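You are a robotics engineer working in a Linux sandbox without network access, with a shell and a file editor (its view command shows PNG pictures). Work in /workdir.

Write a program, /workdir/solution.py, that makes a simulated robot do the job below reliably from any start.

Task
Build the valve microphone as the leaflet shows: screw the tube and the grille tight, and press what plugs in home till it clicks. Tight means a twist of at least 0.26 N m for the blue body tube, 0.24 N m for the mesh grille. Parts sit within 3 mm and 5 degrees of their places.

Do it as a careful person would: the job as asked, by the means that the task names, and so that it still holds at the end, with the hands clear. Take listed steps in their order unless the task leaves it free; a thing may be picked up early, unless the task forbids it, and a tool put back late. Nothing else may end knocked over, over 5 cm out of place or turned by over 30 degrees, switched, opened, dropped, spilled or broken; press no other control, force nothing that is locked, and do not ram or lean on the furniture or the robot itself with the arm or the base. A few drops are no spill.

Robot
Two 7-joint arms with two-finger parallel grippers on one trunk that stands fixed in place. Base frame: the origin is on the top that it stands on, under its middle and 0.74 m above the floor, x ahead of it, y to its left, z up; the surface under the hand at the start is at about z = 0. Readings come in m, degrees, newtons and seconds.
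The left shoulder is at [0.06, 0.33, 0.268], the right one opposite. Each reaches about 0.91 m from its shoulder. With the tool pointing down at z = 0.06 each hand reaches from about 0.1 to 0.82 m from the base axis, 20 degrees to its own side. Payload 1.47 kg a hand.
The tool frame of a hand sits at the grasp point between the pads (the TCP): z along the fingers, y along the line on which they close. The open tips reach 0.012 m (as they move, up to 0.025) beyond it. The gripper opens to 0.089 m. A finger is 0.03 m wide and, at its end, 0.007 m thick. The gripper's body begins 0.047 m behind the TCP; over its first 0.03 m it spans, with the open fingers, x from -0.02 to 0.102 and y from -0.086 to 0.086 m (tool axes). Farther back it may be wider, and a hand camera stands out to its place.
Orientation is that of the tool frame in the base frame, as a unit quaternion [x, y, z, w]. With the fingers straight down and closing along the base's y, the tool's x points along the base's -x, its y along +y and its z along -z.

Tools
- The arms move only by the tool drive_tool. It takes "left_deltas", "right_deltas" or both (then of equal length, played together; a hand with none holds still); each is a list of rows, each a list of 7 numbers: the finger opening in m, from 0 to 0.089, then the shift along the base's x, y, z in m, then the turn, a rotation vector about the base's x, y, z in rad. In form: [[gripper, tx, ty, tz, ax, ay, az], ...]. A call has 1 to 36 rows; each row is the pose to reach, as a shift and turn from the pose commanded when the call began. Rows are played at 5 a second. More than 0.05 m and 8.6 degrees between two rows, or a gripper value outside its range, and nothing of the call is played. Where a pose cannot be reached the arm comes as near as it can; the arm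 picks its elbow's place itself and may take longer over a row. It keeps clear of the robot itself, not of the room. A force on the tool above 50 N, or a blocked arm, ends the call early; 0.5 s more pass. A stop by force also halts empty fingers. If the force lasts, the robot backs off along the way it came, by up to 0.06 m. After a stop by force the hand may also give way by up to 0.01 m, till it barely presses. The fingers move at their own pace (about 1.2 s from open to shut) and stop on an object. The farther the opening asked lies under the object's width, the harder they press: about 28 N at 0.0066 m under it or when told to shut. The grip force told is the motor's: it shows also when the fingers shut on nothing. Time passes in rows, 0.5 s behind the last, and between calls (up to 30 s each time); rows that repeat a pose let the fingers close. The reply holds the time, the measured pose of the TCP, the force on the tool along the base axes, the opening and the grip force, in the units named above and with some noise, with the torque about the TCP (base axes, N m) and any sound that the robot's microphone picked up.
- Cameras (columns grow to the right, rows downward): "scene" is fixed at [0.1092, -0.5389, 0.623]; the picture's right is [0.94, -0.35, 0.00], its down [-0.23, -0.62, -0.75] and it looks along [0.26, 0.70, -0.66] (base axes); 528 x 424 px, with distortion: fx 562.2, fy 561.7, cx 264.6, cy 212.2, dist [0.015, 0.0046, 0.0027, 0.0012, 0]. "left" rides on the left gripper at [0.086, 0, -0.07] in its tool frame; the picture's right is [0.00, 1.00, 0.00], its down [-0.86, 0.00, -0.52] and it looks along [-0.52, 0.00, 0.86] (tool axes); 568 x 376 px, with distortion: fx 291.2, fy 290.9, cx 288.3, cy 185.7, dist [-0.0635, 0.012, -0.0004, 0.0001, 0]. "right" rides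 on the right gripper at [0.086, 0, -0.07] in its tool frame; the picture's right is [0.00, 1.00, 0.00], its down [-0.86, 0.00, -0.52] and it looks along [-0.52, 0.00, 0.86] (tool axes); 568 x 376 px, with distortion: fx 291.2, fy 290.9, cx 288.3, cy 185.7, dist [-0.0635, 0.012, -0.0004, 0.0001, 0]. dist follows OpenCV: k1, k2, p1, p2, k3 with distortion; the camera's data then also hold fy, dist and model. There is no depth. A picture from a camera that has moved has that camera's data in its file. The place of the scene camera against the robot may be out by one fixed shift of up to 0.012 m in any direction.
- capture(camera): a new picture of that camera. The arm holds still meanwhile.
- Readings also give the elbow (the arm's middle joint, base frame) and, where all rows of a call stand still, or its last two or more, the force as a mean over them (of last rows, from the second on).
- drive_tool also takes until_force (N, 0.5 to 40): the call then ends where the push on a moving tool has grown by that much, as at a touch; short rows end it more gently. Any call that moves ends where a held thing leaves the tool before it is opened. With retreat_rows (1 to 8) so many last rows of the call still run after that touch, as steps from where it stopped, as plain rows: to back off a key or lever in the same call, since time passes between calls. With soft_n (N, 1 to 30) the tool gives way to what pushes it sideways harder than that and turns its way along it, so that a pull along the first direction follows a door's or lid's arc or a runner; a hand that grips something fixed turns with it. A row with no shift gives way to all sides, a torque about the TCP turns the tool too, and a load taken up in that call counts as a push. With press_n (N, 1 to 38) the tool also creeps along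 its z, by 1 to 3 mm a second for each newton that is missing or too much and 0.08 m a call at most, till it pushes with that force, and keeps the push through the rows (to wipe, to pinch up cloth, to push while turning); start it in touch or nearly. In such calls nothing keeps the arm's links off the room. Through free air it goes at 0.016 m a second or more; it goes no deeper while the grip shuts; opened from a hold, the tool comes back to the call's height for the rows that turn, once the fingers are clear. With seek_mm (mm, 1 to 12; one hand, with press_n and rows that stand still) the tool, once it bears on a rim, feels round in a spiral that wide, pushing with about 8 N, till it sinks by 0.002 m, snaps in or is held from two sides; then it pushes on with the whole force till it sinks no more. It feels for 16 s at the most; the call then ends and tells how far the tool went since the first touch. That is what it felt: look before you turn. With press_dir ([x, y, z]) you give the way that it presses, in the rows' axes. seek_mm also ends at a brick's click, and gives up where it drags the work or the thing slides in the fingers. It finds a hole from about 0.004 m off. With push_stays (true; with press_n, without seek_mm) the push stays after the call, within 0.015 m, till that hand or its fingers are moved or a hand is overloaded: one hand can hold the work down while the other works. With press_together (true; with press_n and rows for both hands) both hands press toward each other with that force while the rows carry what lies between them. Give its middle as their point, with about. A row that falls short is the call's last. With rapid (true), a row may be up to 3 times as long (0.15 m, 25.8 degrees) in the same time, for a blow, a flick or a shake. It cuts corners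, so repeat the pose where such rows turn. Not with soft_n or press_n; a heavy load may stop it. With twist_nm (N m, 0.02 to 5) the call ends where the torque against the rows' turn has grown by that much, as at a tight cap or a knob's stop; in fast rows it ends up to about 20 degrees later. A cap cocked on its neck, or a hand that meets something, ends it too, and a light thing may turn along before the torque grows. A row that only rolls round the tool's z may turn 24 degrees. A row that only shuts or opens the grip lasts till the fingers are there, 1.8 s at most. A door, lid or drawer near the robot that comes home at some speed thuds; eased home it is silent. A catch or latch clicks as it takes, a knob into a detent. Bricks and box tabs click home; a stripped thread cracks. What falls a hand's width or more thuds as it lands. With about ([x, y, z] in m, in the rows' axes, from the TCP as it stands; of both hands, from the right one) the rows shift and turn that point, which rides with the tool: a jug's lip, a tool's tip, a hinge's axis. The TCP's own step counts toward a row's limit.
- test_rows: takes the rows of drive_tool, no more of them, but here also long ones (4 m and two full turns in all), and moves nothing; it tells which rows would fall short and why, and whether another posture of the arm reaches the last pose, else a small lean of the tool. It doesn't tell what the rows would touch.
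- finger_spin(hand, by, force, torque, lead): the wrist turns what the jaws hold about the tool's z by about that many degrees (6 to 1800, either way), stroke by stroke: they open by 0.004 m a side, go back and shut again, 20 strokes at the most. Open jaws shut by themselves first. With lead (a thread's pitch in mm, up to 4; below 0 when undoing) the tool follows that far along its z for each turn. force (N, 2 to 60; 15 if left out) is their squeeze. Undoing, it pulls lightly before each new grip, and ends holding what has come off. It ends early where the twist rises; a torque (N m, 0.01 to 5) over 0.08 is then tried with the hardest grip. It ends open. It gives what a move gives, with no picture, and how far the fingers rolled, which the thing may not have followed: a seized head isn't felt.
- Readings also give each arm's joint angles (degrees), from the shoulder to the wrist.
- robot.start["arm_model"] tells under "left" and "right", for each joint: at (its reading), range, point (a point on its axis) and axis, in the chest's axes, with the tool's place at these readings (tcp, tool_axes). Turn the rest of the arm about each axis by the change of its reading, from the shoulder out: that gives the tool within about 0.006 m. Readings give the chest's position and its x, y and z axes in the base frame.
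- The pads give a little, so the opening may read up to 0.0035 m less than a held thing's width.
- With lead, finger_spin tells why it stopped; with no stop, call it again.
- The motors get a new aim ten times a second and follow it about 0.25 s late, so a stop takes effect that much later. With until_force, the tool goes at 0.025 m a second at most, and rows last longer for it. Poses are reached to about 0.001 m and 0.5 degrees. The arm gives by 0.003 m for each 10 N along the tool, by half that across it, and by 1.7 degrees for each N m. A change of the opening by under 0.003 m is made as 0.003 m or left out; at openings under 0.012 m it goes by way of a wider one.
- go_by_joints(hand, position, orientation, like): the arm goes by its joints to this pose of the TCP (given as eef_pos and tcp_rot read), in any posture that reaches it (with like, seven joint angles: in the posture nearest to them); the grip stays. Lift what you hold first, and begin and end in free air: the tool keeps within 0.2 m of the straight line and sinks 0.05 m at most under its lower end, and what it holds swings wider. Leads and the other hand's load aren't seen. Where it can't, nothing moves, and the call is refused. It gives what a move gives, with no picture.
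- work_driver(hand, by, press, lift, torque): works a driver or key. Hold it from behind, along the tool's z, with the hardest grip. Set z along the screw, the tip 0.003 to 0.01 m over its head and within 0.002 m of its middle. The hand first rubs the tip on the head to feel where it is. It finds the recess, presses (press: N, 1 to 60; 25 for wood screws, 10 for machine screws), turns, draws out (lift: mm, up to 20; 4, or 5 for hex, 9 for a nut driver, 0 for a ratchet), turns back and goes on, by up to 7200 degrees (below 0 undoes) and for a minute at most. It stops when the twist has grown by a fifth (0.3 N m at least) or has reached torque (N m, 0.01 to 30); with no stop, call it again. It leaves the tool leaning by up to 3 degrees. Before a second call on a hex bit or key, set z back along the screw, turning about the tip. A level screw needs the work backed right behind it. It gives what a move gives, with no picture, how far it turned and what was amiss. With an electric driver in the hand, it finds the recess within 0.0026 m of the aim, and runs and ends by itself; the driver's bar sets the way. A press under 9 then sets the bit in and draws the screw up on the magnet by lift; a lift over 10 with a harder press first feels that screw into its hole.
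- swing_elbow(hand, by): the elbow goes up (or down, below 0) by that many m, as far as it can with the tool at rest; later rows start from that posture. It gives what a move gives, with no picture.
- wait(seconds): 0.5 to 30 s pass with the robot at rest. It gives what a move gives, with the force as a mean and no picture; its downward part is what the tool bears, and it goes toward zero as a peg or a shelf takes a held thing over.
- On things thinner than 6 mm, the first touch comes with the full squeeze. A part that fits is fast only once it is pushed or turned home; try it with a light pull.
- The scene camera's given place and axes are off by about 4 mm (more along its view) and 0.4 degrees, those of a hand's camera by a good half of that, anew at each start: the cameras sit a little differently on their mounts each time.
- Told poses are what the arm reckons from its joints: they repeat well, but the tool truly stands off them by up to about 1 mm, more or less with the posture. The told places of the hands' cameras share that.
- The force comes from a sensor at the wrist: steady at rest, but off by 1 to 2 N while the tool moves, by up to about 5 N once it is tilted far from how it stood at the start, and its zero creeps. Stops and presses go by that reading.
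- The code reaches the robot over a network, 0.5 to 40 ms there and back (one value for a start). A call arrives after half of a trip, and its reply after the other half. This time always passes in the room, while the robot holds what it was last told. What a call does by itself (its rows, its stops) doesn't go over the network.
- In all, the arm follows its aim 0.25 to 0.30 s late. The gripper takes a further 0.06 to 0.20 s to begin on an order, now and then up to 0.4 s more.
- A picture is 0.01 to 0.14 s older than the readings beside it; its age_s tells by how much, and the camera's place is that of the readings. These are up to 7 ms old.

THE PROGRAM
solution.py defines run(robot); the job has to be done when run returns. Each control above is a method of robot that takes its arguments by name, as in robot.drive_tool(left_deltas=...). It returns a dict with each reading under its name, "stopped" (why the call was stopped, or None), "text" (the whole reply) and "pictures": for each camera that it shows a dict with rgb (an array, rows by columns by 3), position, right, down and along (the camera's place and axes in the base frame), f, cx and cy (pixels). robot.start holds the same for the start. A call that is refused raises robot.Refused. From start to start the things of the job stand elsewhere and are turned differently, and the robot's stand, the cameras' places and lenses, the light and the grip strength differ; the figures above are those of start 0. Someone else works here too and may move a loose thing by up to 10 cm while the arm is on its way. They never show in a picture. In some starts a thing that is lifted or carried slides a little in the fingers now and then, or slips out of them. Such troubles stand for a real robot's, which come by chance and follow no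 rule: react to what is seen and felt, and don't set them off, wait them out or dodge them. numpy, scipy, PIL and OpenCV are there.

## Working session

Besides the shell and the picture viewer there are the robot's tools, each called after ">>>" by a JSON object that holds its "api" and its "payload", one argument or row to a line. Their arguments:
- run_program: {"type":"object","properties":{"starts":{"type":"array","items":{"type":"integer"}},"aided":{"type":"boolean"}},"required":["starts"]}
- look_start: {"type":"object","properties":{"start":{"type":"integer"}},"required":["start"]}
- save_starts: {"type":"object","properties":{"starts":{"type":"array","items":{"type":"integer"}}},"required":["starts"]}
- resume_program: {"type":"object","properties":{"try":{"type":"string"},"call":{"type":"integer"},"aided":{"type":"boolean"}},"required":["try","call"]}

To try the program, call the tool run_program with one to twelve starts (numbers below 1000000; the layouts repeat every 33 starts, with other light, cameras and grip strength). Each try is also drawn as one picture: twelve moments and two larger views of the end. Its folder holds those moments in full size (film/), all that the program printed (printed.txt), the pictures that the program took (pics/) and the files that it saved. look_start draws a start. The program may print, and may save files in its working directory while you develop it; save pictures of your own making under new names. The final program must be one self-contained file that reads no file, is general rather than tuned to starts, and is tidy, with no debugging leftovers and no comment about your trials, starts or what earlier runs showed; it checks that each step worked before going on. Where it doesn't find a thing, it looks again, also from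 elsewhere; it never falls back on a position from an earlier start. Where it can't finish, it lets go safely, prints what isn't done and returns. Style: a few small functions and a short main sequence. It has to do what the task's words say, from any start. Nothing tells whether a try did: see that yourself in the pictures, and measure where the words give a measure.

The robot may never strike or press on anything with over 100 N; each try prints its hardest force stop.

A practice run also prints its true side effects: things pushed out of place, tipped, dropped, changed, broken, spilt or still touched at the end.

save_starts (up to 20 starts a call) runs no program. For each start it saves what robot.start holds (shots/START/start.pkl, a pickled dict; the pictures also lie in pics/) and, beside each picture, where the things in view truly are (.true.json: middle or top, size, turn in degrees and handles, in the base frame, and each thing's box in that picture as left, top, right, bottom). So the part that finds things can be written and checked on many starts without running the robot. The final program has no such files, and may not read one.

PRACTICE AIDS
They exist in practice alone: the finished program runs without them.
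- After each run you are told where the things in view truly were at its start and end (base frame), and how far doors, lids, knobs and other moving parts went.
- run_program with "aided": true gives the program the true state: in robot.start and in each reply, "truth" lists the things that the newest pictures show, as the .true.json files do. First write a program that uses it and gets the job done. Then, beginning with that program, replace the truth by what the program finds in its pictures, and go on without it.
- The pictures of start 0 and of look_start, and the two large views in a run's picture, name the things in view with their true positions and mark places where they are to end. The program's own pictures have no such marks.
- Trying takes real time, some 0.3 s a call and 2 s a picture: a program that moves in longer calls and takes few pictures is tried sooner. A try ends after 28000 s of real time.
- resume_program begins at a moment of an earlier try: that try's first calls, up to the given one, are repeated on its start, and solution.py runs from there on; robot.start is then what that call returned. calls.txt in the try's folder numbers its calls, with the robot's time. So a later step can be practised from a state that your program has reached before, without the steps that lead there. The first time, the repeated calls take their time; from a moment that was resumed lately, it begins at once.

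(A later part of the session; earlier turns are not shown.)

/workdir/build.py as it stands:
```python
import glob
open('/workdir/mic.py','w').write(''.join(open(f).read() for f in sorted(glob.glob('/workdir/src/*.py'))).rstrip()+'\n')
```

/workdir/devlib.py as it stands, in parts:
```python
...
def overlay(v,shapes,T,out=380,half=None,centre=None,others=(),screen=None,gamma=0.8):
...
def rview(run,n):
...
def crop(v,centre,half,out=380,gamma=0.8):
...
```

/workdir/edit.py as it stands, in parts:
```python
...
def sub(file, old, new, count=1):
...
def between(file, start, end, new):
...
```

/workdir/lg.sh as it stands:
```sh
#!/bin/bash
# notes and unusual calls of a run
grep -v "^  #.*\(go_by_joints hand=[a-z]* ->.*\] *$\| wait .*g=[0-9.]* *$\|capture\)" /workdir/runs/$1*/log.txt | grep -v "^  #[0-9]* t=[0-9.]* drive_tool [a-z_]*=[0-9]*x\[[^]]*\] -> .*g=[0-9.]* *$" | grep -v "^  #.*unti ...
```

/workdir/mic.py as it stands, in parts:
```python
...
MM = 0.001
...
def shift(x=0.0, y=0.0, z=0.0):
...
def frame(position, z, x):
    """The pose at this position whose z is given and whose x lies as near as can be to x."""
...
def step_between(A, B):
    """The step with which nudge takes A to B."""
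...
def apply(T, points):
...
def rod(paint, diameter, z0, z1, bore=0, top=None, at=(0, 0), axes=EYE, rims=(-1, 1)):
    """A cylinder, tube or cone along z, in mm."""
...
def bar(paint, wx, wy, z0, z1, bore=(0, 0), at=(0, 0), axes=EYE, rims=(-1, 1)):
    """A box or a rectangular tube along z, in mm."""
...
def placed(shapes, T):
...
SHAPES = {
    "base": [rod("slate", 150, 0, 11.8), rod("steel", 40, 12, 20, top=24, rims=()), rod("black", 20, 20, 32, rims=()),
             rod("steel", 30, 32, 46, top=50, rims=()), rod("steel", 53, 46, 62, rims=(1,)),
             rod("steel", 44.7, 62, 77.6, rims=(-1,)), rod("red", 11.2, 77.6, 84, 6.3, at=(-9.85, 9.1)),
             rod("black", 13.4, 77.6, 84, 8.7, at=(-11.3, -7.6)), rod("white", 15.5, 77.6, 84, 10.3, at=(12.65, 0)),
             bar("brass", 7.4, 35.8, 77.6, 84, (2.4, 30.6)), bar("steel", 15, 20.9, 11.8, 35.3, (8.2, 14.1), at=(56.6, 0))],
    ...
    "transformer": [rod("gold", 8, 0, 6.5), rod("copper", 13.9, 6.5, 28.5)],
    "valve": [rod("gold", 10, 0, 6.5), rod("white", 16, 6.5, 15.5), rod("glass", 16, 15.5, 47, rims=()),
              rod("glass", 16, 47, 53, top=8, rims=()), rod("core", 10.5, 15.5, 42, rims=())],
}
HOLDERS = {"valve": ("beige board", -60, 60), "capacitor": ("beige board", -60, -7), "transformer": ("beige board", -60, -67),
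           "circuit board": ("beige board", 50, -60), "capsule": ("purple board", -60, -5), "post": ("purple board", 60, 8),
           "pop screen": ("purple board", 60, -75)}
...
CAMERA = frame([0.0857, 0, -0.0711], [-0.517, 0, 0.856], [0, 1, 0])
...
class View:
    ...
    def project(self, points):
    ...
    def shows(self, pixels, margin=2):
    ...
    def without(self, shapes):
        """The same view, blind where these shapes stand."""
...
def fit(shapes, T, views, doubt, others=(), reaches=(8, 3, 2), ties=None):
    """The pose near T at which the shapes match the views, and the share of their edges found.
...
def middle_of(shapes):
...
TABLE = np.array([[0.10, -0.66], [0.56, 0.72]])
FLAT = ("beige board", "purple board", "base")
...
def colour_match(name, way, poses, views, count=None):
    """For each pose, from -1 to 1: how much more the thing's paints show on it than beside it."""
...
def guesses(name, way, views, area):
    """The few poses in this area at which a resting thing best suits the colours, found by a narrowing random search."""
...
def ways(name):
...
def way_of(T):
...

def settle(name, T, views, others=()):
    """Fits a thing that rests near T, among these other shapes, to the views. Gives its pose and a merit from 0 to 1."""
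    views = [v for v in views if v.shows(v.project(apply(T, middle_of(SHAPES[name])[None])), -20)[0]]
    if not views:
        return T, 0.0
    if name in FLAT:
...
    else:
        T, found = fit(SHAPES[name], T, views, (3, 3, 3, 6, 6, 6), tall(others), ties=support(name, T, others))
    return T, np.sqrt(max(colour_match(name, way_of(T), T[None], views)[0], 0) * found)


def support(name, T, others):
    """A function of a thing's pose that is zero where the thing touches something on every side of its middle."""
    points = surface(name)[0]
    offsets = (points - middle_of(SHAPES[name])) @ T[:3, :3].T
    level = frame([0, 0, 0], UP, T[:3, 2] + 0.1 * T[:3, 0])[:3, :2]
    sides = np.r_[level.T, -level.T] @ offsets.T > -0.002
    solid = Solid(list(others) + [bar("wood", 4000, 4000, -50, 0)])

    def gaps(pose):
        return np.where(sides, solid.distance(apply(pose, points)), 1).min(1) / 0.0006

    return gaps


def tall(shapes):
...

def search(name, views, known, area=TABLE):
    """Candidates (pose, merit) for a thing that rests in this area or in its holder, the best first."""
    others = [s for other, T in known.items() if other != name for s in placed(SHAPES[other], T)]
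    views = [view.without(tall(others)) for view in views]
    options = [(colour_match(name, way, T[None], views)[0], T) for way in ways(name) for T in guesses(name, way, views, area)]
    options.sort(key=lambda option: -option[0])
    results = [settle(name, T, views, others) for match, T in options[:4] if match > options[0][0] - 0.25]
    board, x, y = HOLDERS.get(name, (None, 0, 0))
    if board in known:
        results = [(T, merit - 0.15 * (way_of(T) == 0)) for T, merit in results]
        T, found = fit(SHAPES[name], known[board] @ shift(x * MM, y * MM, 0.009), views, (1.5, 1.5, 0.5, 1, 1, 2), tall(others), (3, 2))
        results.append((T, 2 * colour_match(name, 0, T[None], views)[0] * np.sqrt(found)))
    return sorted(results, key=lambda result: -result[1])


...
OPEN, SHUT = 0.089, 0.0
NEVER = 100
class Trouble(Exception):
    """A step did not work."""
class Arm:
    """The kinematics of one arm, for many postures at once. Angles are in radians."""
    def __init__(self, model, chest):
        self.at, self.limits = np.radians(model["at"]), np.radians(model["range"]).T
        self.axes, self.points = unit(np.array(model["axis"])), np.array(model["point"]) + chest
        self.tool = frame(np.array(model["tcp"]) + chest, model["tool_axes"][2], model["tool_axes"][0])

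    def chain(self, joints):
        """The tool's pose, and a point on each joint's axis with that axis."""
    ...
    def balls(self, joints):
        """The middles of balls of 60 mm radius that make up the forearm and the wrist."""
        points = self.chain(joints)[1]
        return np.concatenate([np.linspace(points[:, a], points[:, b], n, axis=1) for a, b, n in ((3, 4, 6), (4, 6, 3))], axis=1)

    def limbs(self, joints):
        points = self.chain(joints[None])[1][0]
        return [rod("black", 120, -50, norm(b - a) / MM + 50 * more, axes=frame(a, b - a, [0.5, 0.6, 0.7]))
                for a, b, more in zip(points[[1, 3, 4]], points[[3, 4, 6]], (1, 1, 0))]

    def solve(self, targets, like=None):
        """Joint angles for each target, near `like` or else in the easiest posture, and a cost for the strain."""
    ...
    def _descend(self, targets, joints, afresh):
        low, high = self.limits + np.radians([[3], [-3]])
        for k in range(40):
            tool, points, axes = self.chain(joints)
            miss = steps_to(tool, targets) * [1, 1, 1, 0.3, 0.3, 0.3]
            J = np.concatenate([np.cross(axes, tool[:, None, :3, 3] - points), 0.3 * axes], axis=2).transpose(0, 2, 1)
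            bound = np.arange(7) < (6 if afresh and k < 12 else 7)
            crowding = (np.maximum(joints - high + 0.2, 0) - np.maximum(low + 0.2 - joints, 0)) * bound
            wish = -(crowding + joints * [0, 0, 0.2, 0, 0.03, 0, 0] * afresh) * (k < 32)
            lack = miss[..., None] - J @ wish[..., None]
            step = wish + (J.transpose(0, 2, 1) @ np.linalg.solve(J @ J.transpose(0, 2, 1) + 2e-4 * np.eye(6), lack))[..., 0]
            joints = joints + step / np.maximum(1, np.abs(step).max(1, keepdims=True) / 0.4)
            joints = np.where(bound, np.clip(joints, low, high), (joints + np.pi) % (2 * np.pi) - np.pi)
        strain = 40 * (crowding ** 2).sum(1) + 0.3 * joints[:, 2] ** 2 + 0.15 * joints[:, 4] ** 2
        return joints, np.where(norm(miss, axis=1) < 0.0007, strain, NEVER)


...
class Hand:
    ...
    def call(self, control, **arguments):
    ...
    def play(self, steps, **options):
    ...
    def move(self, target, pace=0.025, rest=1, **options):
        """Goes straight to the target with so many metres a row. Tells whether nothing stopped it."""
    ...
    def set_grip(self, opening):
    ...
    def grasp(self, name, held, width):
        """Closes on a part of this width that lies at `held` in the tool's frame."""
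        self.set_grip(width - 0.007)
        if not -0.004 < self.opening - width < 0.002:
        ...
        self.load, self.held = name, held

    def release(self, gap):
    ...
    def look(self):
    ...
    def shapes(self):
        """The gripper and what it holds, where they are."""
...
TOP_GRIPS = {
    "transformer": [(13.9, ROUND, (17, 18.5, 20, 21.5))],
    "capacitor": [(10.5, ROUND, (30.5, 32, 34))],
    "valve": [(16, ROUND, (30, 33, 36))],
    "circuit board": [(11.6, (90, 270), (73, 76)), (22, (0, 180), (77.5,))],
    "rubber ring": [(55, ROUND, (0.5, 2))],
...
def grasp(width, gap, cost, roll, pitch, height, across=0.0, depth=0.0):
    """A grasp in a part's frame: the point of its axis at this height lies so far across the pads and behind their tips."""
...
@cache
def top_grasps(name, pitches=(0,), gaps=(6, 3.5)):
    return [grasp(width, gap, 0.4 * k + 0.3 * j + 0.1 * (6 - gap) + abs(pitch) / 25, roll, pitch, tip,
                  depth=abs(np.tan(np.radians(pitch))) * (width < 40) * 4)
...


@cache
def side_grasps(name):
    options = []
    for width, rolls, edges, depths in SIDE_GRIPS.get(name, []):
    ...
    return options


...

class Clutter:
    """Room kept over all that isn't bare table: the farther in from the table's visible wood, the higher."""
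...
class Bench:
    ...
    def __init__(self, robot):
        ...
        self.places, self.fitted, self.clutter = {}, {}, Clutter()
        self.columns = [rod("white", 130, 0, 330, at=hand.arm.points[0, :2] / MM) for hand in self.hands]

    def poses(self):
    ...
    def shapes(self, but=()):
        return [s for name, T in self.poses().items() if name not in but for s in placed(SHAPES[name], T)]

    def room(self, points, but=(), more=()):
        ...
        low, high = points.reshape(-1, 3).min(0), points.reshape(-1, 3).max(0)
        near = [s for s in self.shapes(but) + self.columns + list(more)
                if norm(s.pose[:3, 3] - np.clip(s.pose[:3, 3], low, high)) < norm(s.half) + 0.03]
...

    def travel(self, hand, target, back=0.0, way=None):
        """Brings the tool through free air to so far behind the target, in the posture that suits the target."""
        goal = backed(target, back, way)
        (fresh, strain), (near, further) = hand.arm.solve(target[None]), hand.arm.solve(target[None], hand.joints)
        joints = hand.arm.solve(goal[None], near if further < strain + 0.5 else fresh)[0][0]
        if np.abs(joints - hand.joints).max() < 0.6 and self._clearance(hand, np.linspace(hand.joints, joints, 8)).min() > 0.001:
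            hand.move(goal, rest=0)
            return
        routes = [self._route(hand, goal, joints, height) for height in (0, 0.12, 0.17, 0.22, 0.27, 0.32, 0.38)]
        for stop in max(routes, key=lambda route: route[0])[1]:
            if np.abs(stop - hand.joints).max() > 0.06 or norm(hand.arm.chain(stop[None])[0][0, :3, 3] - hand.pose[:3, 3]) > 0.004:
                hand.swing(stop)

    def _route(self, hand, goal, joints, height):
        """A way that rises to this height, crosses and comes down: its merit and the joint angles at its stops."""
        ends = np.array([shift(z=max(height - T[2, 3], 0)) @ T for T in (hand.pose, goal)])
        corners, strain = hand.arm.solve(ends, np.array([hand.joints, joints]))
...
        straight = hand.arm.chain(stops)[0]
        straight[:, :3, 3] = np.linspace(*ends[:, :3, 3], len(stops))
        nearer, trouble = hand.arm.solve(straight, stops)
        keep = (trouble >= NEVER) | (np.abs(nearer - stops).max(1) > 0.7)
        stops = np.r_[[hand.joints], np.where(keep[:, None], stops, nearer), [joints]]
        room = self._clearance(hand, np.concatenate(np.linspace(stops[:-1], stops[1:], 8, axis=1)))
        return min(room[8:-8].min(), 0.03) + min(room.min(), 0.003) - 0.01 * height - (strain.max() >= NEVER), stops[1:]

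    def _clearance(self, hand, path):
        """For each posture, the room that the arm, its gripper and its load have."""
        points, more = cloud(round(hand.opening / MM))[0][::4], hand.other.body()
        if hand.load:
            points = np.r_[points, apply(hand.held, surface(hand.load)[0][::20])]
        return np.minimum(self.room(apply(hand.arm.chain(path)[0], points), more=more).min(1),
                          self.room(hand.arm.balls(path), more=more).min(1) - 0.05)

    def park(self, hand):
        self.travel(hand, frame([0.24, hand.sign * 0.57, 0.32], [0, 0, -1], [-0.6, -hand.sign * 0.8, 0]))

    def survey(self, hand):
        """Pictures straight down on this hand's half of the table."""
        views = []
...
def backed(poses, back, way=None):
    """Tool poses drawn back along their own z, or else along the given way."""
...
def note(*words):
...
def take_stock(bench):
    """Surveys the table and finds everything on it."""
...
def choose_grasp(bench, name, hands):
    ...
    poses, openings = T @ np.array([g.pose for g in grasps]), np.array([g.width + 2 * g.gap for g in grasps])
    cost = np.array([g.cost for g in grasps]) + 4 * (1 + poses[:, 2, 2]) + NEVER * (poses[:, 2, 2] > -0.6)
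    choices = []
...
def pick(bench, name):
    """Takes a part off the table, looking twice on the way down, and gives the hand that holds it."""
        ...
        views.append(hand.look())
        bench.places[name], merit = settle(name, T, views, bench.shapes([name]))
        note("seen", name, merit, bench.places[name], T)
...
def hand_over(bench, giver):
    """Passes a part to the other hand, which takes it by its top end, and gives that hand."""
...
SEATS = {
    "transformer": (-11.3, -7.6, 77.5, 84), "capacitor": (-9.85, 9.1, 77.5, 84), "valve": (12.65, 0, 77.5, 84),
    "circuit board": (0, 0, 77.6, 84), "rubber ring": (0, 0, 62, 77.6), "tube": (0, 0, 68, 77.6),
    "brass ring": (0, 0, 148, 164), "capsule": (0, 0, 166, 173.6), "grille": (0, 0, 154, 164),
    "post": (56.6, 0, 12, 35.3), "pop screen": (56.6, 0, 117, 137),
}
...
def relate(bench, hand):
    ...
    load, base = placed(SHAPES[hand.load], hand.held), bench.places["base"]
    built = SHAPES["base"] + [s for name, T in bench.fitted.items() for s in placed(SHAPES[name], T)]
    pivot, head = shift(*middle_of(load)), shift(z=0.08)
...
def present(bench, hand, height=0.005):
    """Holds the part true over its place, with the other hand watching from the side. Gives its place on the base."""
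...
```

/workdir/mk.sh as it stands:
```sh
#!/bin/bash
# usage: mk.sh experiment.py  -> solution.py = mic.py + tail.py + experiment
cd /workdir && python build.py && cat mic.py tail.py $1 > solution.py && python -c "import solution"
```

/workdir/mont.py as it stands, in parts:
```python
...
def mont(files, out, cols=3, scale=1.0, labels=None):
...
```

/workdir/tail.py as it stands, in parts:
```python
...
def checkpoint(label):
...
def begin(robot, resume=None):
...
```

View /workdir/v/a.png

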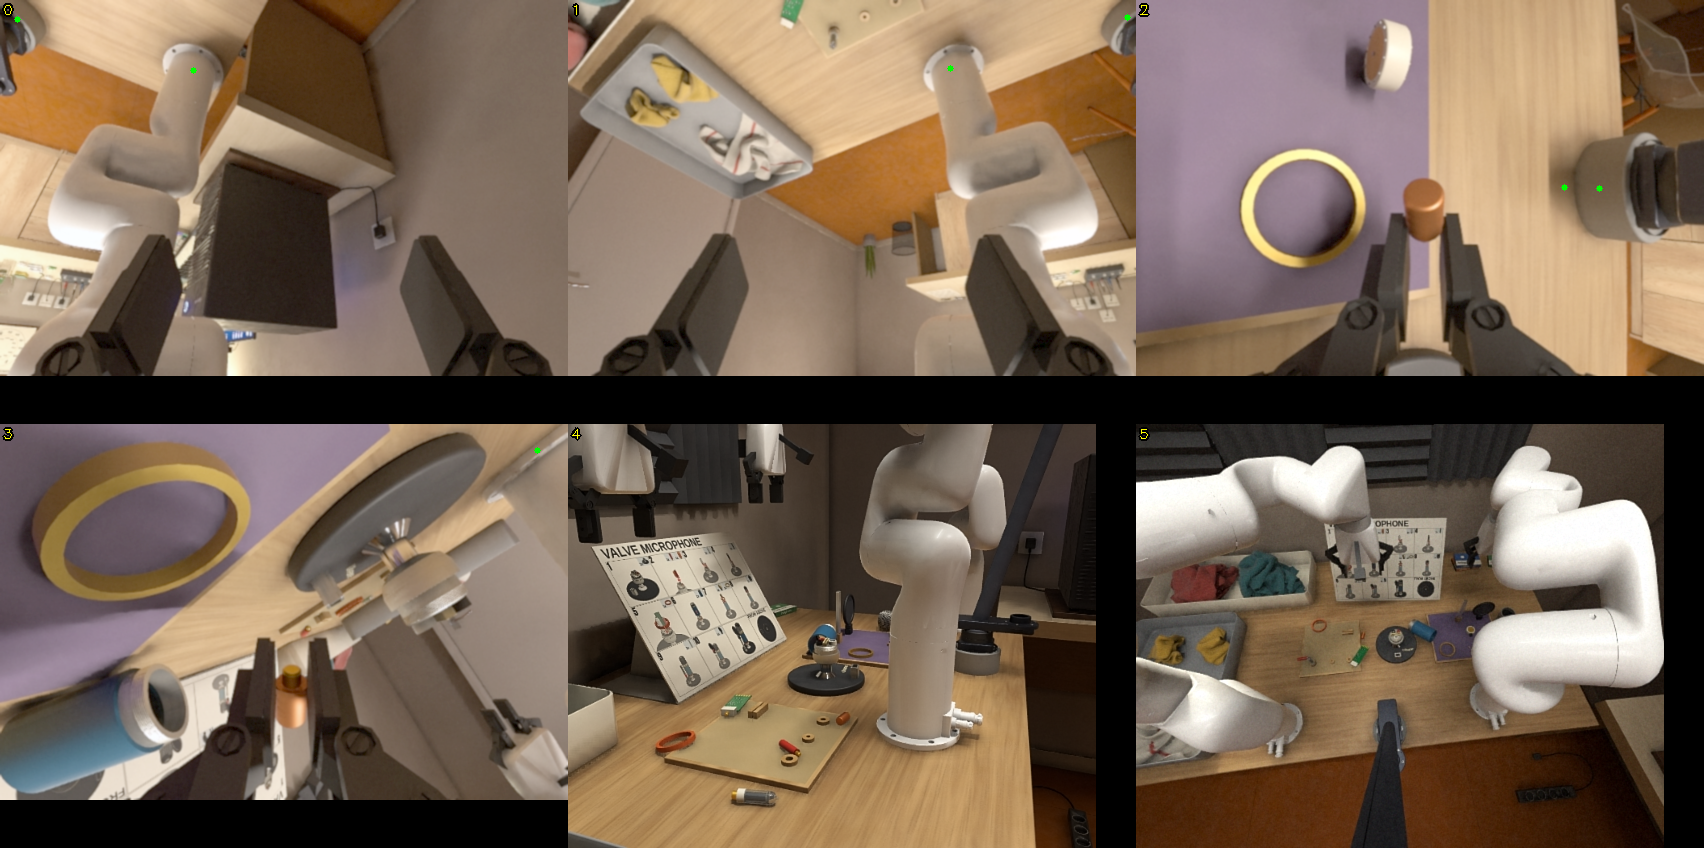

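```bash
cd /workdir && export OMP_NUM_THREADS=1 OPENBLAS_NUM_THREADS=1
python - <<'EOF'
from edit import *
sub('50','''        self.at, self.limits = np.radians(model["at"]), np.radians(model["range"]).T
''','''        self.at, self.limits = np.radians(model["at"]), np.radians(model["range"]).T
        self.limits[0, 1] = np.radians(-55)  # the upper arm isn't to lean far back into unseen room
''')
sub('50','''        """The middles of balls of 60 mm radius that make up the forearm and the wrist."""
        points = self.chain(joints)[1]
        return np.concatenate([np.linspace(points[:, a], points[:, b], n, axis=1) for a, b, n in ((3, 4, 6), (4, 6, 3))], axis=1)''','''        """The middles of balls of 60 mm radius that make up the arm from the elbow to the wrist."""
        points = self.chain(joints)[1]
        return np.concatenate([np.linspace(points[:, a], points[:, b], n, axis=1) for a, b, n in ((2, 3, 1), (3, 4, 6), (4, 6, 3))], axis=1)''')
sub('50','''        return [rod("black", 120, -50, norm(b - a) / MM + 50 * more, axes=frame(a, b - a, [0.5, 0.6, 0.7]))
                for a, b, more in zip(points[[1, 3, 4]], points[[3, 4, 6]], (1, 1, 0))]''','''        return [rod("black", width, -60, norm(b - a) / MM + more, axes=frame(a, b - a, [0.5, 0.6, 0.7]))
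                for a, b, width, more in zip(points[[1, 3, 4]], points[[3, 4, 6]], (190, 160, 130), (60, 60, 0))]''')
sub('50',"0.15 * joints[:, 4] ** 2","0.25 * joints[:, 4] ** 2")
sub('60','''        self.columns = [rod("white", 130, 0, 330, at=hand.arm.points[0, :2] / MM) for hand in self.hands]
''','''        self.fixed = [rod("white", 130, 0, 330, at=hand.arm.points[0, :2] / MM) for hand in self.hands] + MAST + UNSEEN
''')
sub('60','self.columns + list(more)','self.fixed + list(more)')
sub('60','class Clutter:','''MAST = [bar("black", 220, 60, 0, 150), bar("black", 240, 60, 0, 900, at=(-80, 0))]
UNSEEN = [bar("black", 400, 500, 0, 480, at=(-260, y)) for y in (-700, 700)]
PARKED = np.radians([-55, 0, 0, 100, 0, 80, 0])


class Clutter:''')
between('60','    def travel(','    def _clearance','''    def travel(self, hand, target, back=0.0, way=None):
        """Brings the tool through free air to so far behind the target, in the posture that suits the target."""
        goal = backed(target, back, way)
        near, strain = hand.arm.solve(np.array([goal, target]), hand.joints)
        if strain.max() < 4 and np.abs(near[0] - hand.joints).max() < 0.6 and self._clearance(hand, np.linspace(hand.joints, near[0], 8)).min() > 0.001:
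            hand.move(goal, rest=0)
        else:
            self.swing(hand, hand.arm.solve(goal[None], hand.arm.solve(target[None])[0])[0][0])
        if norm(step_between(hand.pose, goal) * [1, 1, 1, 0.1, 0.1, 0.1]) > 0.008:
            raise Trouble(f"the {hand.side} arm did not get where it should")

    def swing(self, hand, joints):
        """Takes the arm to this posture by the way that has most room."""
        routes = [self._route(hand, joints, *how) for how in product((0, 0.12, 0.17, 0.22, 0.27, 0.32, 0.38), (False, True))]
        merit, stops = max(routes, key=lambda route: route[0])
        note("route", merit * 1000)
        for stop in stops:
            if np.abs(stop - hand.joints).max() > 0.06 or norm(hand.arm.chain(stop[None])[0][0, :3, 3] - hand.pose[:3, 3]) > 0.004:
                hand.swing(stop)

    def _route(self, hand, joints, height, straight):
        """A way that rises to this height, crosses and comes down: its merit and the joint angles at its stops."""
        ends = np.array([hand.joints, joints])
        raised = hand.arm.chain(ends)[0]
        raised[:, 2, 3] = np.maximum(raised[:, 2, 3], height)
        corners = hand.arm.solve(raised, ends)[0]
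        stops = np.linspace(*corners, int(np.abs((corners[1] - corners[0]) / ([0.7] * 6 + [1.6])).max()) + 2)
        if straight:
            poses = hand.arm.chain(stops)[0]
            poses[:, :3, 3] = np.linspace(*poses[[0, -1], :3, 3], len(stops))
            stops = hand.arm.solve(poses, stops)[0]
        stops = np.r_[ends[:1], stops, ends[1:]]
        path = np.concatenate(np.linspace(stops[:-1], stops[1:], 8, axis=1))
        room = self._clearance(hand, path)
        length = norm(np.diff(hand.arm.chain(path)[0][:, :3, 3], axis=0), axis=1).sum() + 0.1 * np.abs(np.diff(stops, axis=0)).sum()
        return min(room[8:-8].min(), 0.04) + min(room.min(), 0.003) - 0.02 * length, stops[1:]

''')
between('60','    def park(','    def survey','''    def park(self, hand):
        if np.abs(hand.joints - PARKED)[:6].max() > 0.2:
            self.swing(hand, PARKED)

''')
sub('50','self.set_grip(width - 0.007)','self.set_grip(SHUT)')
sub('lg.sh','| cut','| grep -v "^route [1-9][0-9]" | cut')
EOF
python build.py; cat > t25.py <<'EOF'
from devlib import *
st=pickle.load(open('shots/0/start.pkl','rb'))
for h in ('left','right'):
    arm=Arm(st['arm_model'][h],np.array(st['chest position'])); print(arm.chain(PARKED[None])[0][0])
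v=rview('012',201); T=v.d['places']['valve']
T0=shift(0.265,0.497,0.009)
ims=[overlay(v,SHAPES['valve'],T,half=60),overlay(v,SHAPES['valve'],T0,half=60),crop(v,[0.265,0.497,0.037],60)]
v=rview('012',191); ims.append(crop(v,[0.225,0.18,0.09],70))
for n in (94,96,99,101,107,111):
    try: v=rview('012',n); ims.append(crop(v,[0.22,0.172,0.09],70))
    except Exception as e: pass
mont(ims,'v/a.png',4,1)
EOF
python t25.py; ls runs/012_start0 | grep view | tr '\n' ' '
```

```text
[[ 0.57  0.82  0.    0.33]
 [ 0.82 -0.57 -0.    0.72]
 [-0.    0.   -1.    0.33]
 [ 0.    0.    0.    1.  ]]
[[ 0.57 -0.82  0.    0.33]
 [-0.82 -0.57 -0.   -0.72]
 [ 0.   -0.   -1.    0.33]
 [ 0.    0.    0.    1.  ]]
view0007.pkl view0011.pkl view0018.pkl view0023.pkl view0026.pkl view0034.pkl view0042.pkl view0045.pkl view0051.pkl view0060.pkl view0066.pkl view0069.pkl view0076.pkl view0092.pkl view0094.pkl view0098.pkl view0100.pkl view0107.pkl view0112.pkl view0122.pkl view0125.pkl view0131.pkl view0137.pkl view0144.pkl view0147.pkl view0154.pkl view0171.pkl view0173.pkl view0177.pkl view0179.pkl view0186.pkl view0191.pkl view0201.pkl 
```

View /workdir/v/a.png

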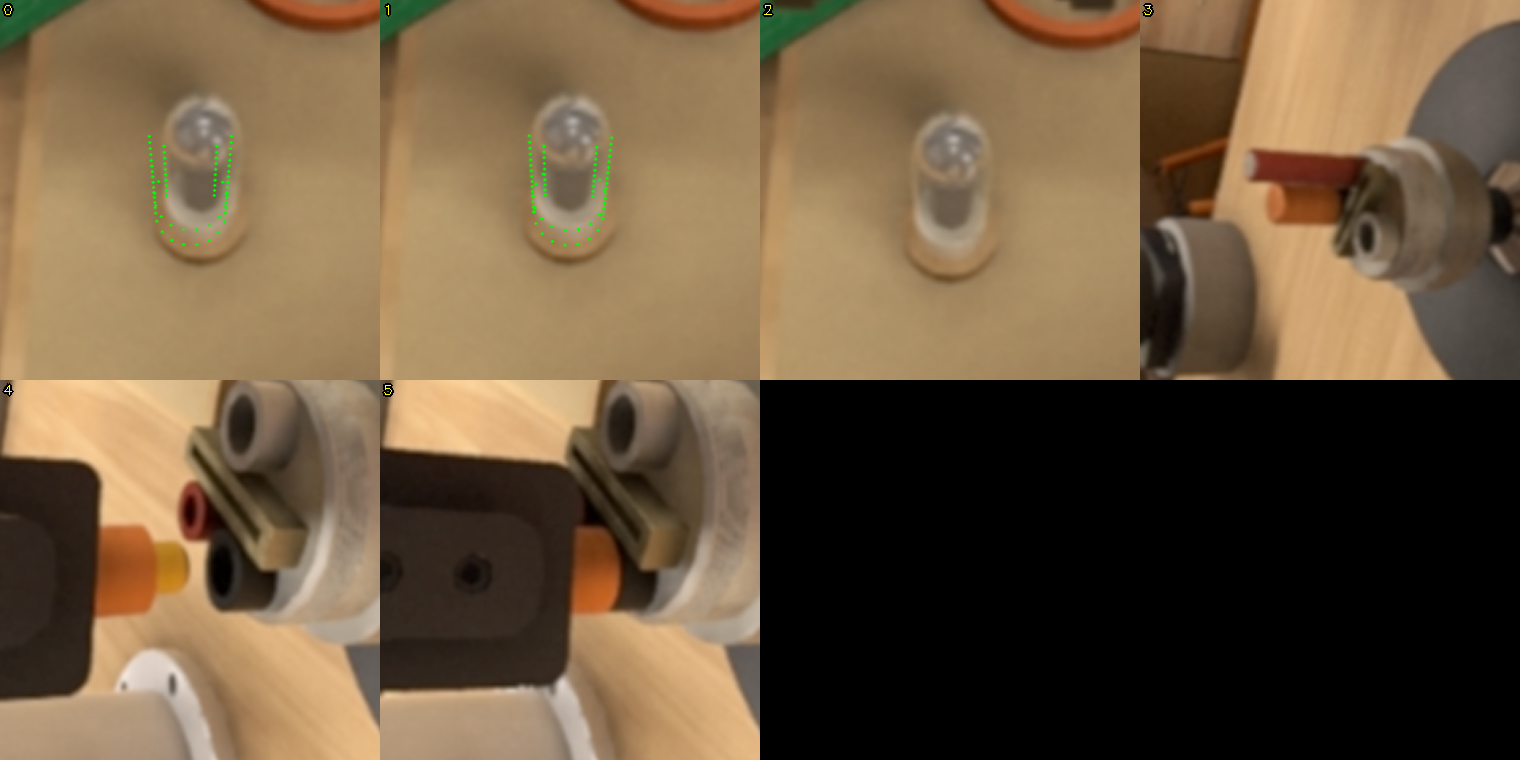

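```bash
cd /workdir && export OMP_NUM_THREADS=1 OPENBLAS_NUM_THREADS=1 && python - <<'EOF'
from edit import *
sub('20','rod("glass", 16, 15.5, 47, rims=())','rod("glass", 16, 15.5, 47, rims=(1,))')
sub('20','rod("glass", 16, 47, 53, top=8, rims=())','rod("glass", 16, 47, 54, top=7, rims=())')
between('40','def settle(','def support','''def shapes_of(poses, but=()):
    return [s for name, T in poses.items() if name not in but for s in placed(SHAPES[name], T)]


def holder(name, known):
    """The pose of a part that stands in its holder, if it has one on a known board."""
    board, x, y = HOLDERS.get(name, (None, 0, 0))
    return known[board] @ shift(x * MM, y * MM, 0.009) if board in known else None


def settle(name, T, views, known):
    """Fits a thing that rests near T, among the known ones, to the views. Gives its pose and a merit from 0 to 1."""
    views = [v for v in views if v.shows(v.project(apply(T, middle_of(SHAPES[name])[None])), -20)[0]]
    others, stand = shapes_of(known, [name]), holder(name, known)
    if not views:
        return T, 0.0
    if name in FLAT:
        T, found = fit(SHAPES[name], T, views, (4, 4, 0.3, 0, 0, 6), tall(others))
    elif stand is not None and way_of(T) == 0 and norm((T - stand)[:3, 3]) < 0.007:
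        board = placed(SHAPES[HOLDERS[name][0]], inv(stand) @ known[HOLDERS[name][0]])
        stand, _ = fit(SHAPES[name] + board, stand, views, (1.5, 1.5, 0.5, 0, 0, 0.5), tall(others), (5, 3))
        T, found = fit(SHAPES[name], stand, views, (0.5, 0.5, 0.3, 0.7, 0.7, 3), tall(others), (3, 2))
        return T, 2 * colour_match(name, 0, T[None], views)[0] * np.sqrt(found)
    else:
        T, found = fit(SHAPES[name], T, views, (3, 3, 3, 6, 6, 6), tall(others), ties=support(name, T, others))
    return T, np.sqrt(max(colour_match(name, way_of(T), T[None], views)[0], 0) * found) - 0.15 * (stand is not None and way_of(T) == 0)


''')
between('40','def search(','','''def search(name, views, known, area=TABLE):
    """Candidates (pose, merit) for a thing that rests in this area or in its holder, the best first."""
    views = [view.without(tall(shapes_of(known, [name]))) for view in views]
    options = [(colour_match(name, way, T[None], views)[0], T) for way in ways(name) for T in guesses(name, way, views, area)]
    options.sort(key=lambda option: -option[0])
    poses = [T for match, T in options[:4] if match > options[0][0] - 0.25] + [holder(name, known)]
    return sorted((settle(name, T, views, known) for T in poses if T is not None), key=lambda result: -result[1])
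''')
sub('60',"        return [s for name, T in self.poses().items() if name not in but for s in placed(SHAPES[name], T)]","        return shapes_of(self.poses(), but)")
sub('70',"settle(name, T, views, bench.shapes([name]))","settle(name, T, views, bench.poses())")
sub('80',"SHAPES[\"base\"] + [s for name, T in bench.fitted.items() for s in placed(SHAPES[name], T)]","SHAPES[\"base\"] + shapes_of(bench.fitted)")
between('55','@cache\ndef top_grasps','@cache\ndef side_grasps','''@cache
def top_grasps(name):
    """The rubber ring is taken by the corners of slanted fingers, since it goes down past all that stands on the head."""
    pitches = {-40: 0.3, 54: 0} if name == "rubber ring" else {0: 0}
    return [grasp(width, gap, 0.4 * k + 0.3 * j + 0.1 * (6 - gap) + cost, roll, pitch, tip, -15 * np.sign(pitch))
            for k, (width, rolls, tips) in enumerate(TOP_GRIPS[name])
            for (j, tip), roll, (pitch, cost), gap in product(enumerate(tips), rolls, pitches.items(), (6, 3.5))]


''')
sub('70',"4 * (1 + poses[:, 2, 2]) + NEVER * (poses[:, 2, 2] > -0.6)","2 * (1 + poses[:, 2, 2]) + NEVER * (poses[:, 2, 2] > -0.4)")
sub('50','''        self.set_grip(SHUT)
''','''        self.set_grip(width - 0.0015 if name == "rubber ring" else SHUT)
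''')
EOF
cat > e1.py <<'EOF'


def heard(reply):
    return 'heard' in reply['text']


def run(robot):
    bench = begin(robot, RESUME)
    try:
        if not RESUME:
            take_stock(bench)
        for name in SEATS:
            if name in bench.fitted:
                continue
            checkpoint(name)
            lying = way_of(bench.places[name]) and 'ring' not in name
            hand = pick(bench, name)
            if lying:
                hand = hand_over(bench, hand)
            checkpoint('held')
            seat = present(bench, hand)
            checkpoint('presented')
            if 'ring' in name:
                hand.move(bench.places['base'] @ seat @ inv(hand.held), 0.002, until_force=4)
            elif name in ('tube', 'grille'):
                hand.play(np.zeros((10, 6)), press_n=8, seek_mm=3)
                note('set on', name, hand.pose @ hand.held)
                hand.other.look()
                hand.call('finger_spin', hand=hand.side, by=720, force=25, torque=0.3, lead=2)
            else:
                reply = hand.play(np.zeros((10, 6)), press_n=8, seek_mm=3)
                for force in (8, 12, 16, 20, 25, 30):
                    if not heard(reply):
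                        reply = hand.play(np.zeros((8, 6)), press_n=force)
                note(list(reply.keys()))
            note('pressed', name, hand.pose @ hand.held)
            hand.other.look()
            hand.call('wait', seconds=0.5)
            hand.release(0.0035)
            bench.fitted[name] = seat
            hand.move(hand.pose @ shift(z=-0.07), 0.015)
            hand.other.look()
            note('left', name, bench.poses()[name])
    except Exception:
        print(traceback.format_exc())


RESUME = None
EOF
./mk.sh e1.py
```

```text
(no output)
```

>>> {"api": "run_program", "payload": {
  "starts": [0],
  "aided": true
}}

```text
start 0: the program ran to its end; ended at 338 s after 201 calls; force stops 0; side effects: none; picture: runs/014_start0/film.png
truly, at the start (base frame, m): microphone base middle [0.232, 0.176, 0.042], turned 75.0 degrees; rubber ring middle [0.344, 0.457, 0.013], turned 27.0 degrees; brass ring middle [0.282, 0.014, 0.013], turned 2.0 degrees; copper transformer middle [0.288, 0.342, 0.016], turned 74.0 degrees; red capacitor middle [0.413, 0.397, 0.014], turned 138.0 degrees; glass valve middle [0.265, 0.497, 0.037], turned -94.0 degrees; circuit board middle [0.344, 0.532, 0.011], turned -149.0 degrees; blue body tube middle [0.427, 0.061, 0.033], turned -21.0 degrees; gold capsule middle [0.25, -0.06, 0.03], turned -90.0 degrees; mesh grille middle [0.297, -0.133, 0.036], turned 119.0 degrees; metal post middle [0.37, -0.047, 0.072], turned -90.0 degrees; pop screen middle [0.37, -0.13, 0.062], turned -90.0 degrees; purple parts board middle [0.31, -0.055, 0.017], turned -90.0 degrees; microphone leaflet middle [0.606, 0.234, 0.133], turned -87.0 degrees; beige parts board middle [0.321, 0.433, 0.011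], turned -94.0 degrees; teal t-shirt middle [0.614, 0.683, 0.048], its own corners (two of the hem, then the upper outer ends) [[0.52, 0.674, 0.008], [0.624, 0.702, 0.006], [0.533, 0.554, 0.016], [0.545, 0.742, 0.005]], the middle of its top edge [0.724, 0.65, 0.009], 12% lying open
truly, at the end (base frame, m): microphone base middle [0.232, 0.176, 0.042], turned 75.0 degrees; rubber ring middle [0.344, 0.457, 0.013], turned 27.0 degrees; brass ring middle [0.282, 0.014, 0.013], turned 2.0 degrees; copper transformer middle [0.219, 0.172, 0.092], turned -111.0 degrees; red capacitor middle [0.225, 0.187, 0.099], turned -95.0 degrees; glass valve middle [0.265, 0.497, 0.037], turned -94.0 degrees; circuit board middle [0.344, 0.532, 0.011], turned -149.0 degrees; blue body tube middle [0.427, 0.061, 0.033], turned -21.0 degrees; gold capsule middle [0.25, -0.06, 0.03], turned -90.0 degrees; mesh grille middle [0.297, -0.133, 0.036], turned 119.0 degrees; metal post middle [0.37, -0.047, 0.072], turned -90.0 degrees; pop screen middle [0.37, -0.13, 0.062], turned -90.0 degrees; microphone leaflet middle [0.606, 0.234, 0.133], turned -87.0 degrees; purple parts board middle [0.31, -0.055, 0.017], turned -90.0 degrees; cassette case middle [0.663, -0.154, 0.026], turned -93.0 degrees; cassette case middle [0.665, -0.15, 0.009], turned -84.0 degrees
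Traceback (most recent call last):
  File "solution.py", line 1376, in run
    hand = pick(bench, name)
  File "solution.py", line 1120, in pick
    raise Trouble(f"the {name} has moved")
<run_path>.Trouble: the valve has moved
```

```bash
cd /workdir && ./lg.sh 014 330 | grep -v "^found\|^seen\|^in hand\|^sight"
```

```text
== CHECKPOINT 38 transformer cpu=26
pick transformer left 1.42 1.00
hand over transformer -0.07 1.68 [0.4  0.2  0.07]
route 3.68
== CHECKPOINT 80 held cpu=29
seat transformer [0. 0. 0.]
relate transformer [0.5  0.6  0.77 0.62] [ 0.69 -0.05 -1.11] [ 0.01 -1.05  0.  ] [ 0.62 -0.73 -0.82] [ 0.17  0.02 -0.88] [ 1.89 -1.39 -0.15] c=[218.6 172.6 107.2] tilt=1.0 TRUE [219. 173. 107.] tilt=1 yaw=-114.0
relate transformer [0.57 0.64 0.55 0.63] [-0.22  0.17  0.75] [-0.02  0.42 -0.  ] [ 0.1  -0.24 -0.31] [ 0.04  0.03 -0.01] [ 1.94 -1.63 -0.45] c=[219.3 170.2 101.5] tilt=0.6 TRUE [219. 171. 103.] tilt=1 yaw=-115.0
== CHECKPOINT 100 presented cpu=32
  #101 t=186.6 drive_tool right_deltas=10x[0. 0. 0. 0. 0. 0. 0.] press_n=8 seek_mm=3 -> p=[219.2 168.6 121.5] F=[-1.06 -0.44  7.43] M=[0.09 0.06 0.  ] w=13.6 g=28.0 the right tool went since the first touch: [0.0002, -0.0008, -0.0018]
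  #102 t=188.7 drive_tool right_deltas=8x[0. 0. 0. 0. 0. 0. 0.] press_n=8 -> p=[219.2 168.6 121.4] F=[-1.71  1.87  7.59] M=[0.08 0.09 0.01] w=13.6 g=28.2 
  #103 t=190.9 drive_tool right_deltas=8x[0. 0. 0. 0. 0. 0. 0.] press_n=12 -> p=[219.3 168.8 121.3] F=[-2.33 -0.07 11.49] M=[0.01 0.1  0.02] w=13.6 g=27.8 
  #104 t=193.0 drive_tool right_deltas=8x[0. 0. 0. 0. 0. 0. 0.] press_n=16 -> p=[218.9 169.2 120.1] F=[-3.07 -1.63 14.85] M=[0.01 0.11 0.06] w=13.6 g=28.5 heard: snap
['stopped', 'text', 'time', 'left_eef_pos', 'left_tcp_rot', 'left_force', 'left_mean force', 'left_torque', 'left_opening', 'left_finger_force', 'left_joint angles', 'left_elbow', 'right_eef_pos', 'right_tcp_rot', 'right_force', 'right_mean force', 'right_torque', 'right_opening', 'right_finger_force', 'right_joint angles', 'rig
pressed transformer c=[219.3 171.6  88.8] tilt=1.0 TRUE [219. 172.  92.] tilt=1 yaw=-111.0
left transformer c=[219.2 170.8  90.6] tilt=0.2 TRUE [219. 172.  92.] tilt=0 yaw=-111.0
== CHECKPOINT 111 capacitor cpu=32
pick capacitor left 0.43 0.00
route -17.40
hand over capacitor -1.00 1.86 [0.34 0.2  0.08]
route -3.21
== CHECKPOINT 159 held cpu=37
seat capacitor [0. 0. 0.]
  #161 REFUSED go_by_joints {'hand': 'right'}: it found no way there; nothing moved
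  #163 REFUSED go_by_joints {'hand': 'right'}: it found no way there; nothing moved
  #164 t=273.8 drive_tool right_deltas=9x[  0.   -31.83  10.18  -0.     2.08  26.   -42.57] -> p=[269.  174.7 220.2] F=[ 0.1 -0.3  1.1] M=[0.04 0.11 0.09] w=10.9 g=27.4 right hand out of reach, approached as far as the arm can: row 6 (row 6: the arm would meet the other arm; short by 0.004 m and 6.0 degrees)
  #165 REFUSED go_by_joints {'hand': 'right'}: it found no way there; nothing moved
  #166 t=274.6 drive_tool right_deltas=11x[  0.   -43.35  13.32  -0.2  -10.2   39.7  -48.43] -> p=[268.9 174.7 220. ] F=[ 0.  -0.4  1.1] M=[0.06 0.1  0.1 ] w=10.9 g=27.6 right hand out of reach, approached as far as the arm can: row 1 (row 1: the arm would meet the robot's body; short by 0.004 m and 6.0 degrees)
relate capacitor [0.42 0.6  0.57 0.63] [-1.23  0.12  1.67] [-0.11  0.17  0.  ] [-0.06 -0.16 -0.08] [-0.02  0.05 -0.13] [ 1.81 -0.68 -0.64] c=[225.1 185.3 132.7] tilt=0.3 TRUE [226. 186. 132.] tilt=1 yaw=-99.0
relate capacitor [0.57 0.57 0.82 0.59] [0.03 0.16 1.27] [-0.12 -0.69  0.  ] [0.12 0.03 0.17] [ 0.06 -0.02  0.12] [ 1.91 -0.78 -0.51] c=[225.3 186.2 108.2] tilt=0.7 TRUE [226. 187. 109.] tilt=1 yaw=-99.0
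== CHECKPOINT 182 presented cpu=40
  #183 t=310.1 drive_tool right_deltas=10x[0. 0. 0. 0. 0. 0. 0.] press_n=8 seek_mm=3 -> p=[226.1 186.4 134.7] F=[0.   0.47 7.59] M=[0.06 0.01 0.  ] w=10.9 g=27.6 the right tool went since the first touch: [0.0001, -0.0026, -0.0065]
  #184 t=312.3 drive_tool right_deltas=8x[0. 0. 0. 0. 0. 0. 0.] press_n=8 -> p=[226.3 186.6 134.6] F=[-0.31  2.98  7.73] M=[0.   0.04 0.  ] w=10.9 g=28.1 
  #185 t=314.4 drive_tool right_deltas=8x[0. 0. 0. 0. 0. 0. 0.] press_n=12 -> p=[226.3 186.9 133.5] F=[-0.74  1.56 10.9 ] M=[-0.09  0.07  0.1 ] w=10.9 g=28.1 heard: snap
['stopped', 'text', 'time', 'left_eef_pos', 'left_tcp_rot', 'left_force', 'left_mean force', 'left_torque', 'left_opening', 'left_finger_force', 'left_joint angles', 'left_elbow', 'right_eef_pos', 'right_tcp_rot', 'right_force', 'right_mean force', 'right_torque', 'right_opening', 'right_finger_force', 'right_joint angles', 'rig
pressed capacitor c=[225.6 184.3  96.5] tilt=0.2 TRUE [225. 186.  99.] tilt=3 yaw=-96.0
left capacitor c=[225.  186.3  97.9] tilt=0.3 TRUE [225. 187.  99.] tilt=0 yaw=-95.0
== CHECKPOINT 192 valve cpu=40
pick valve right 17.57 2.38
```

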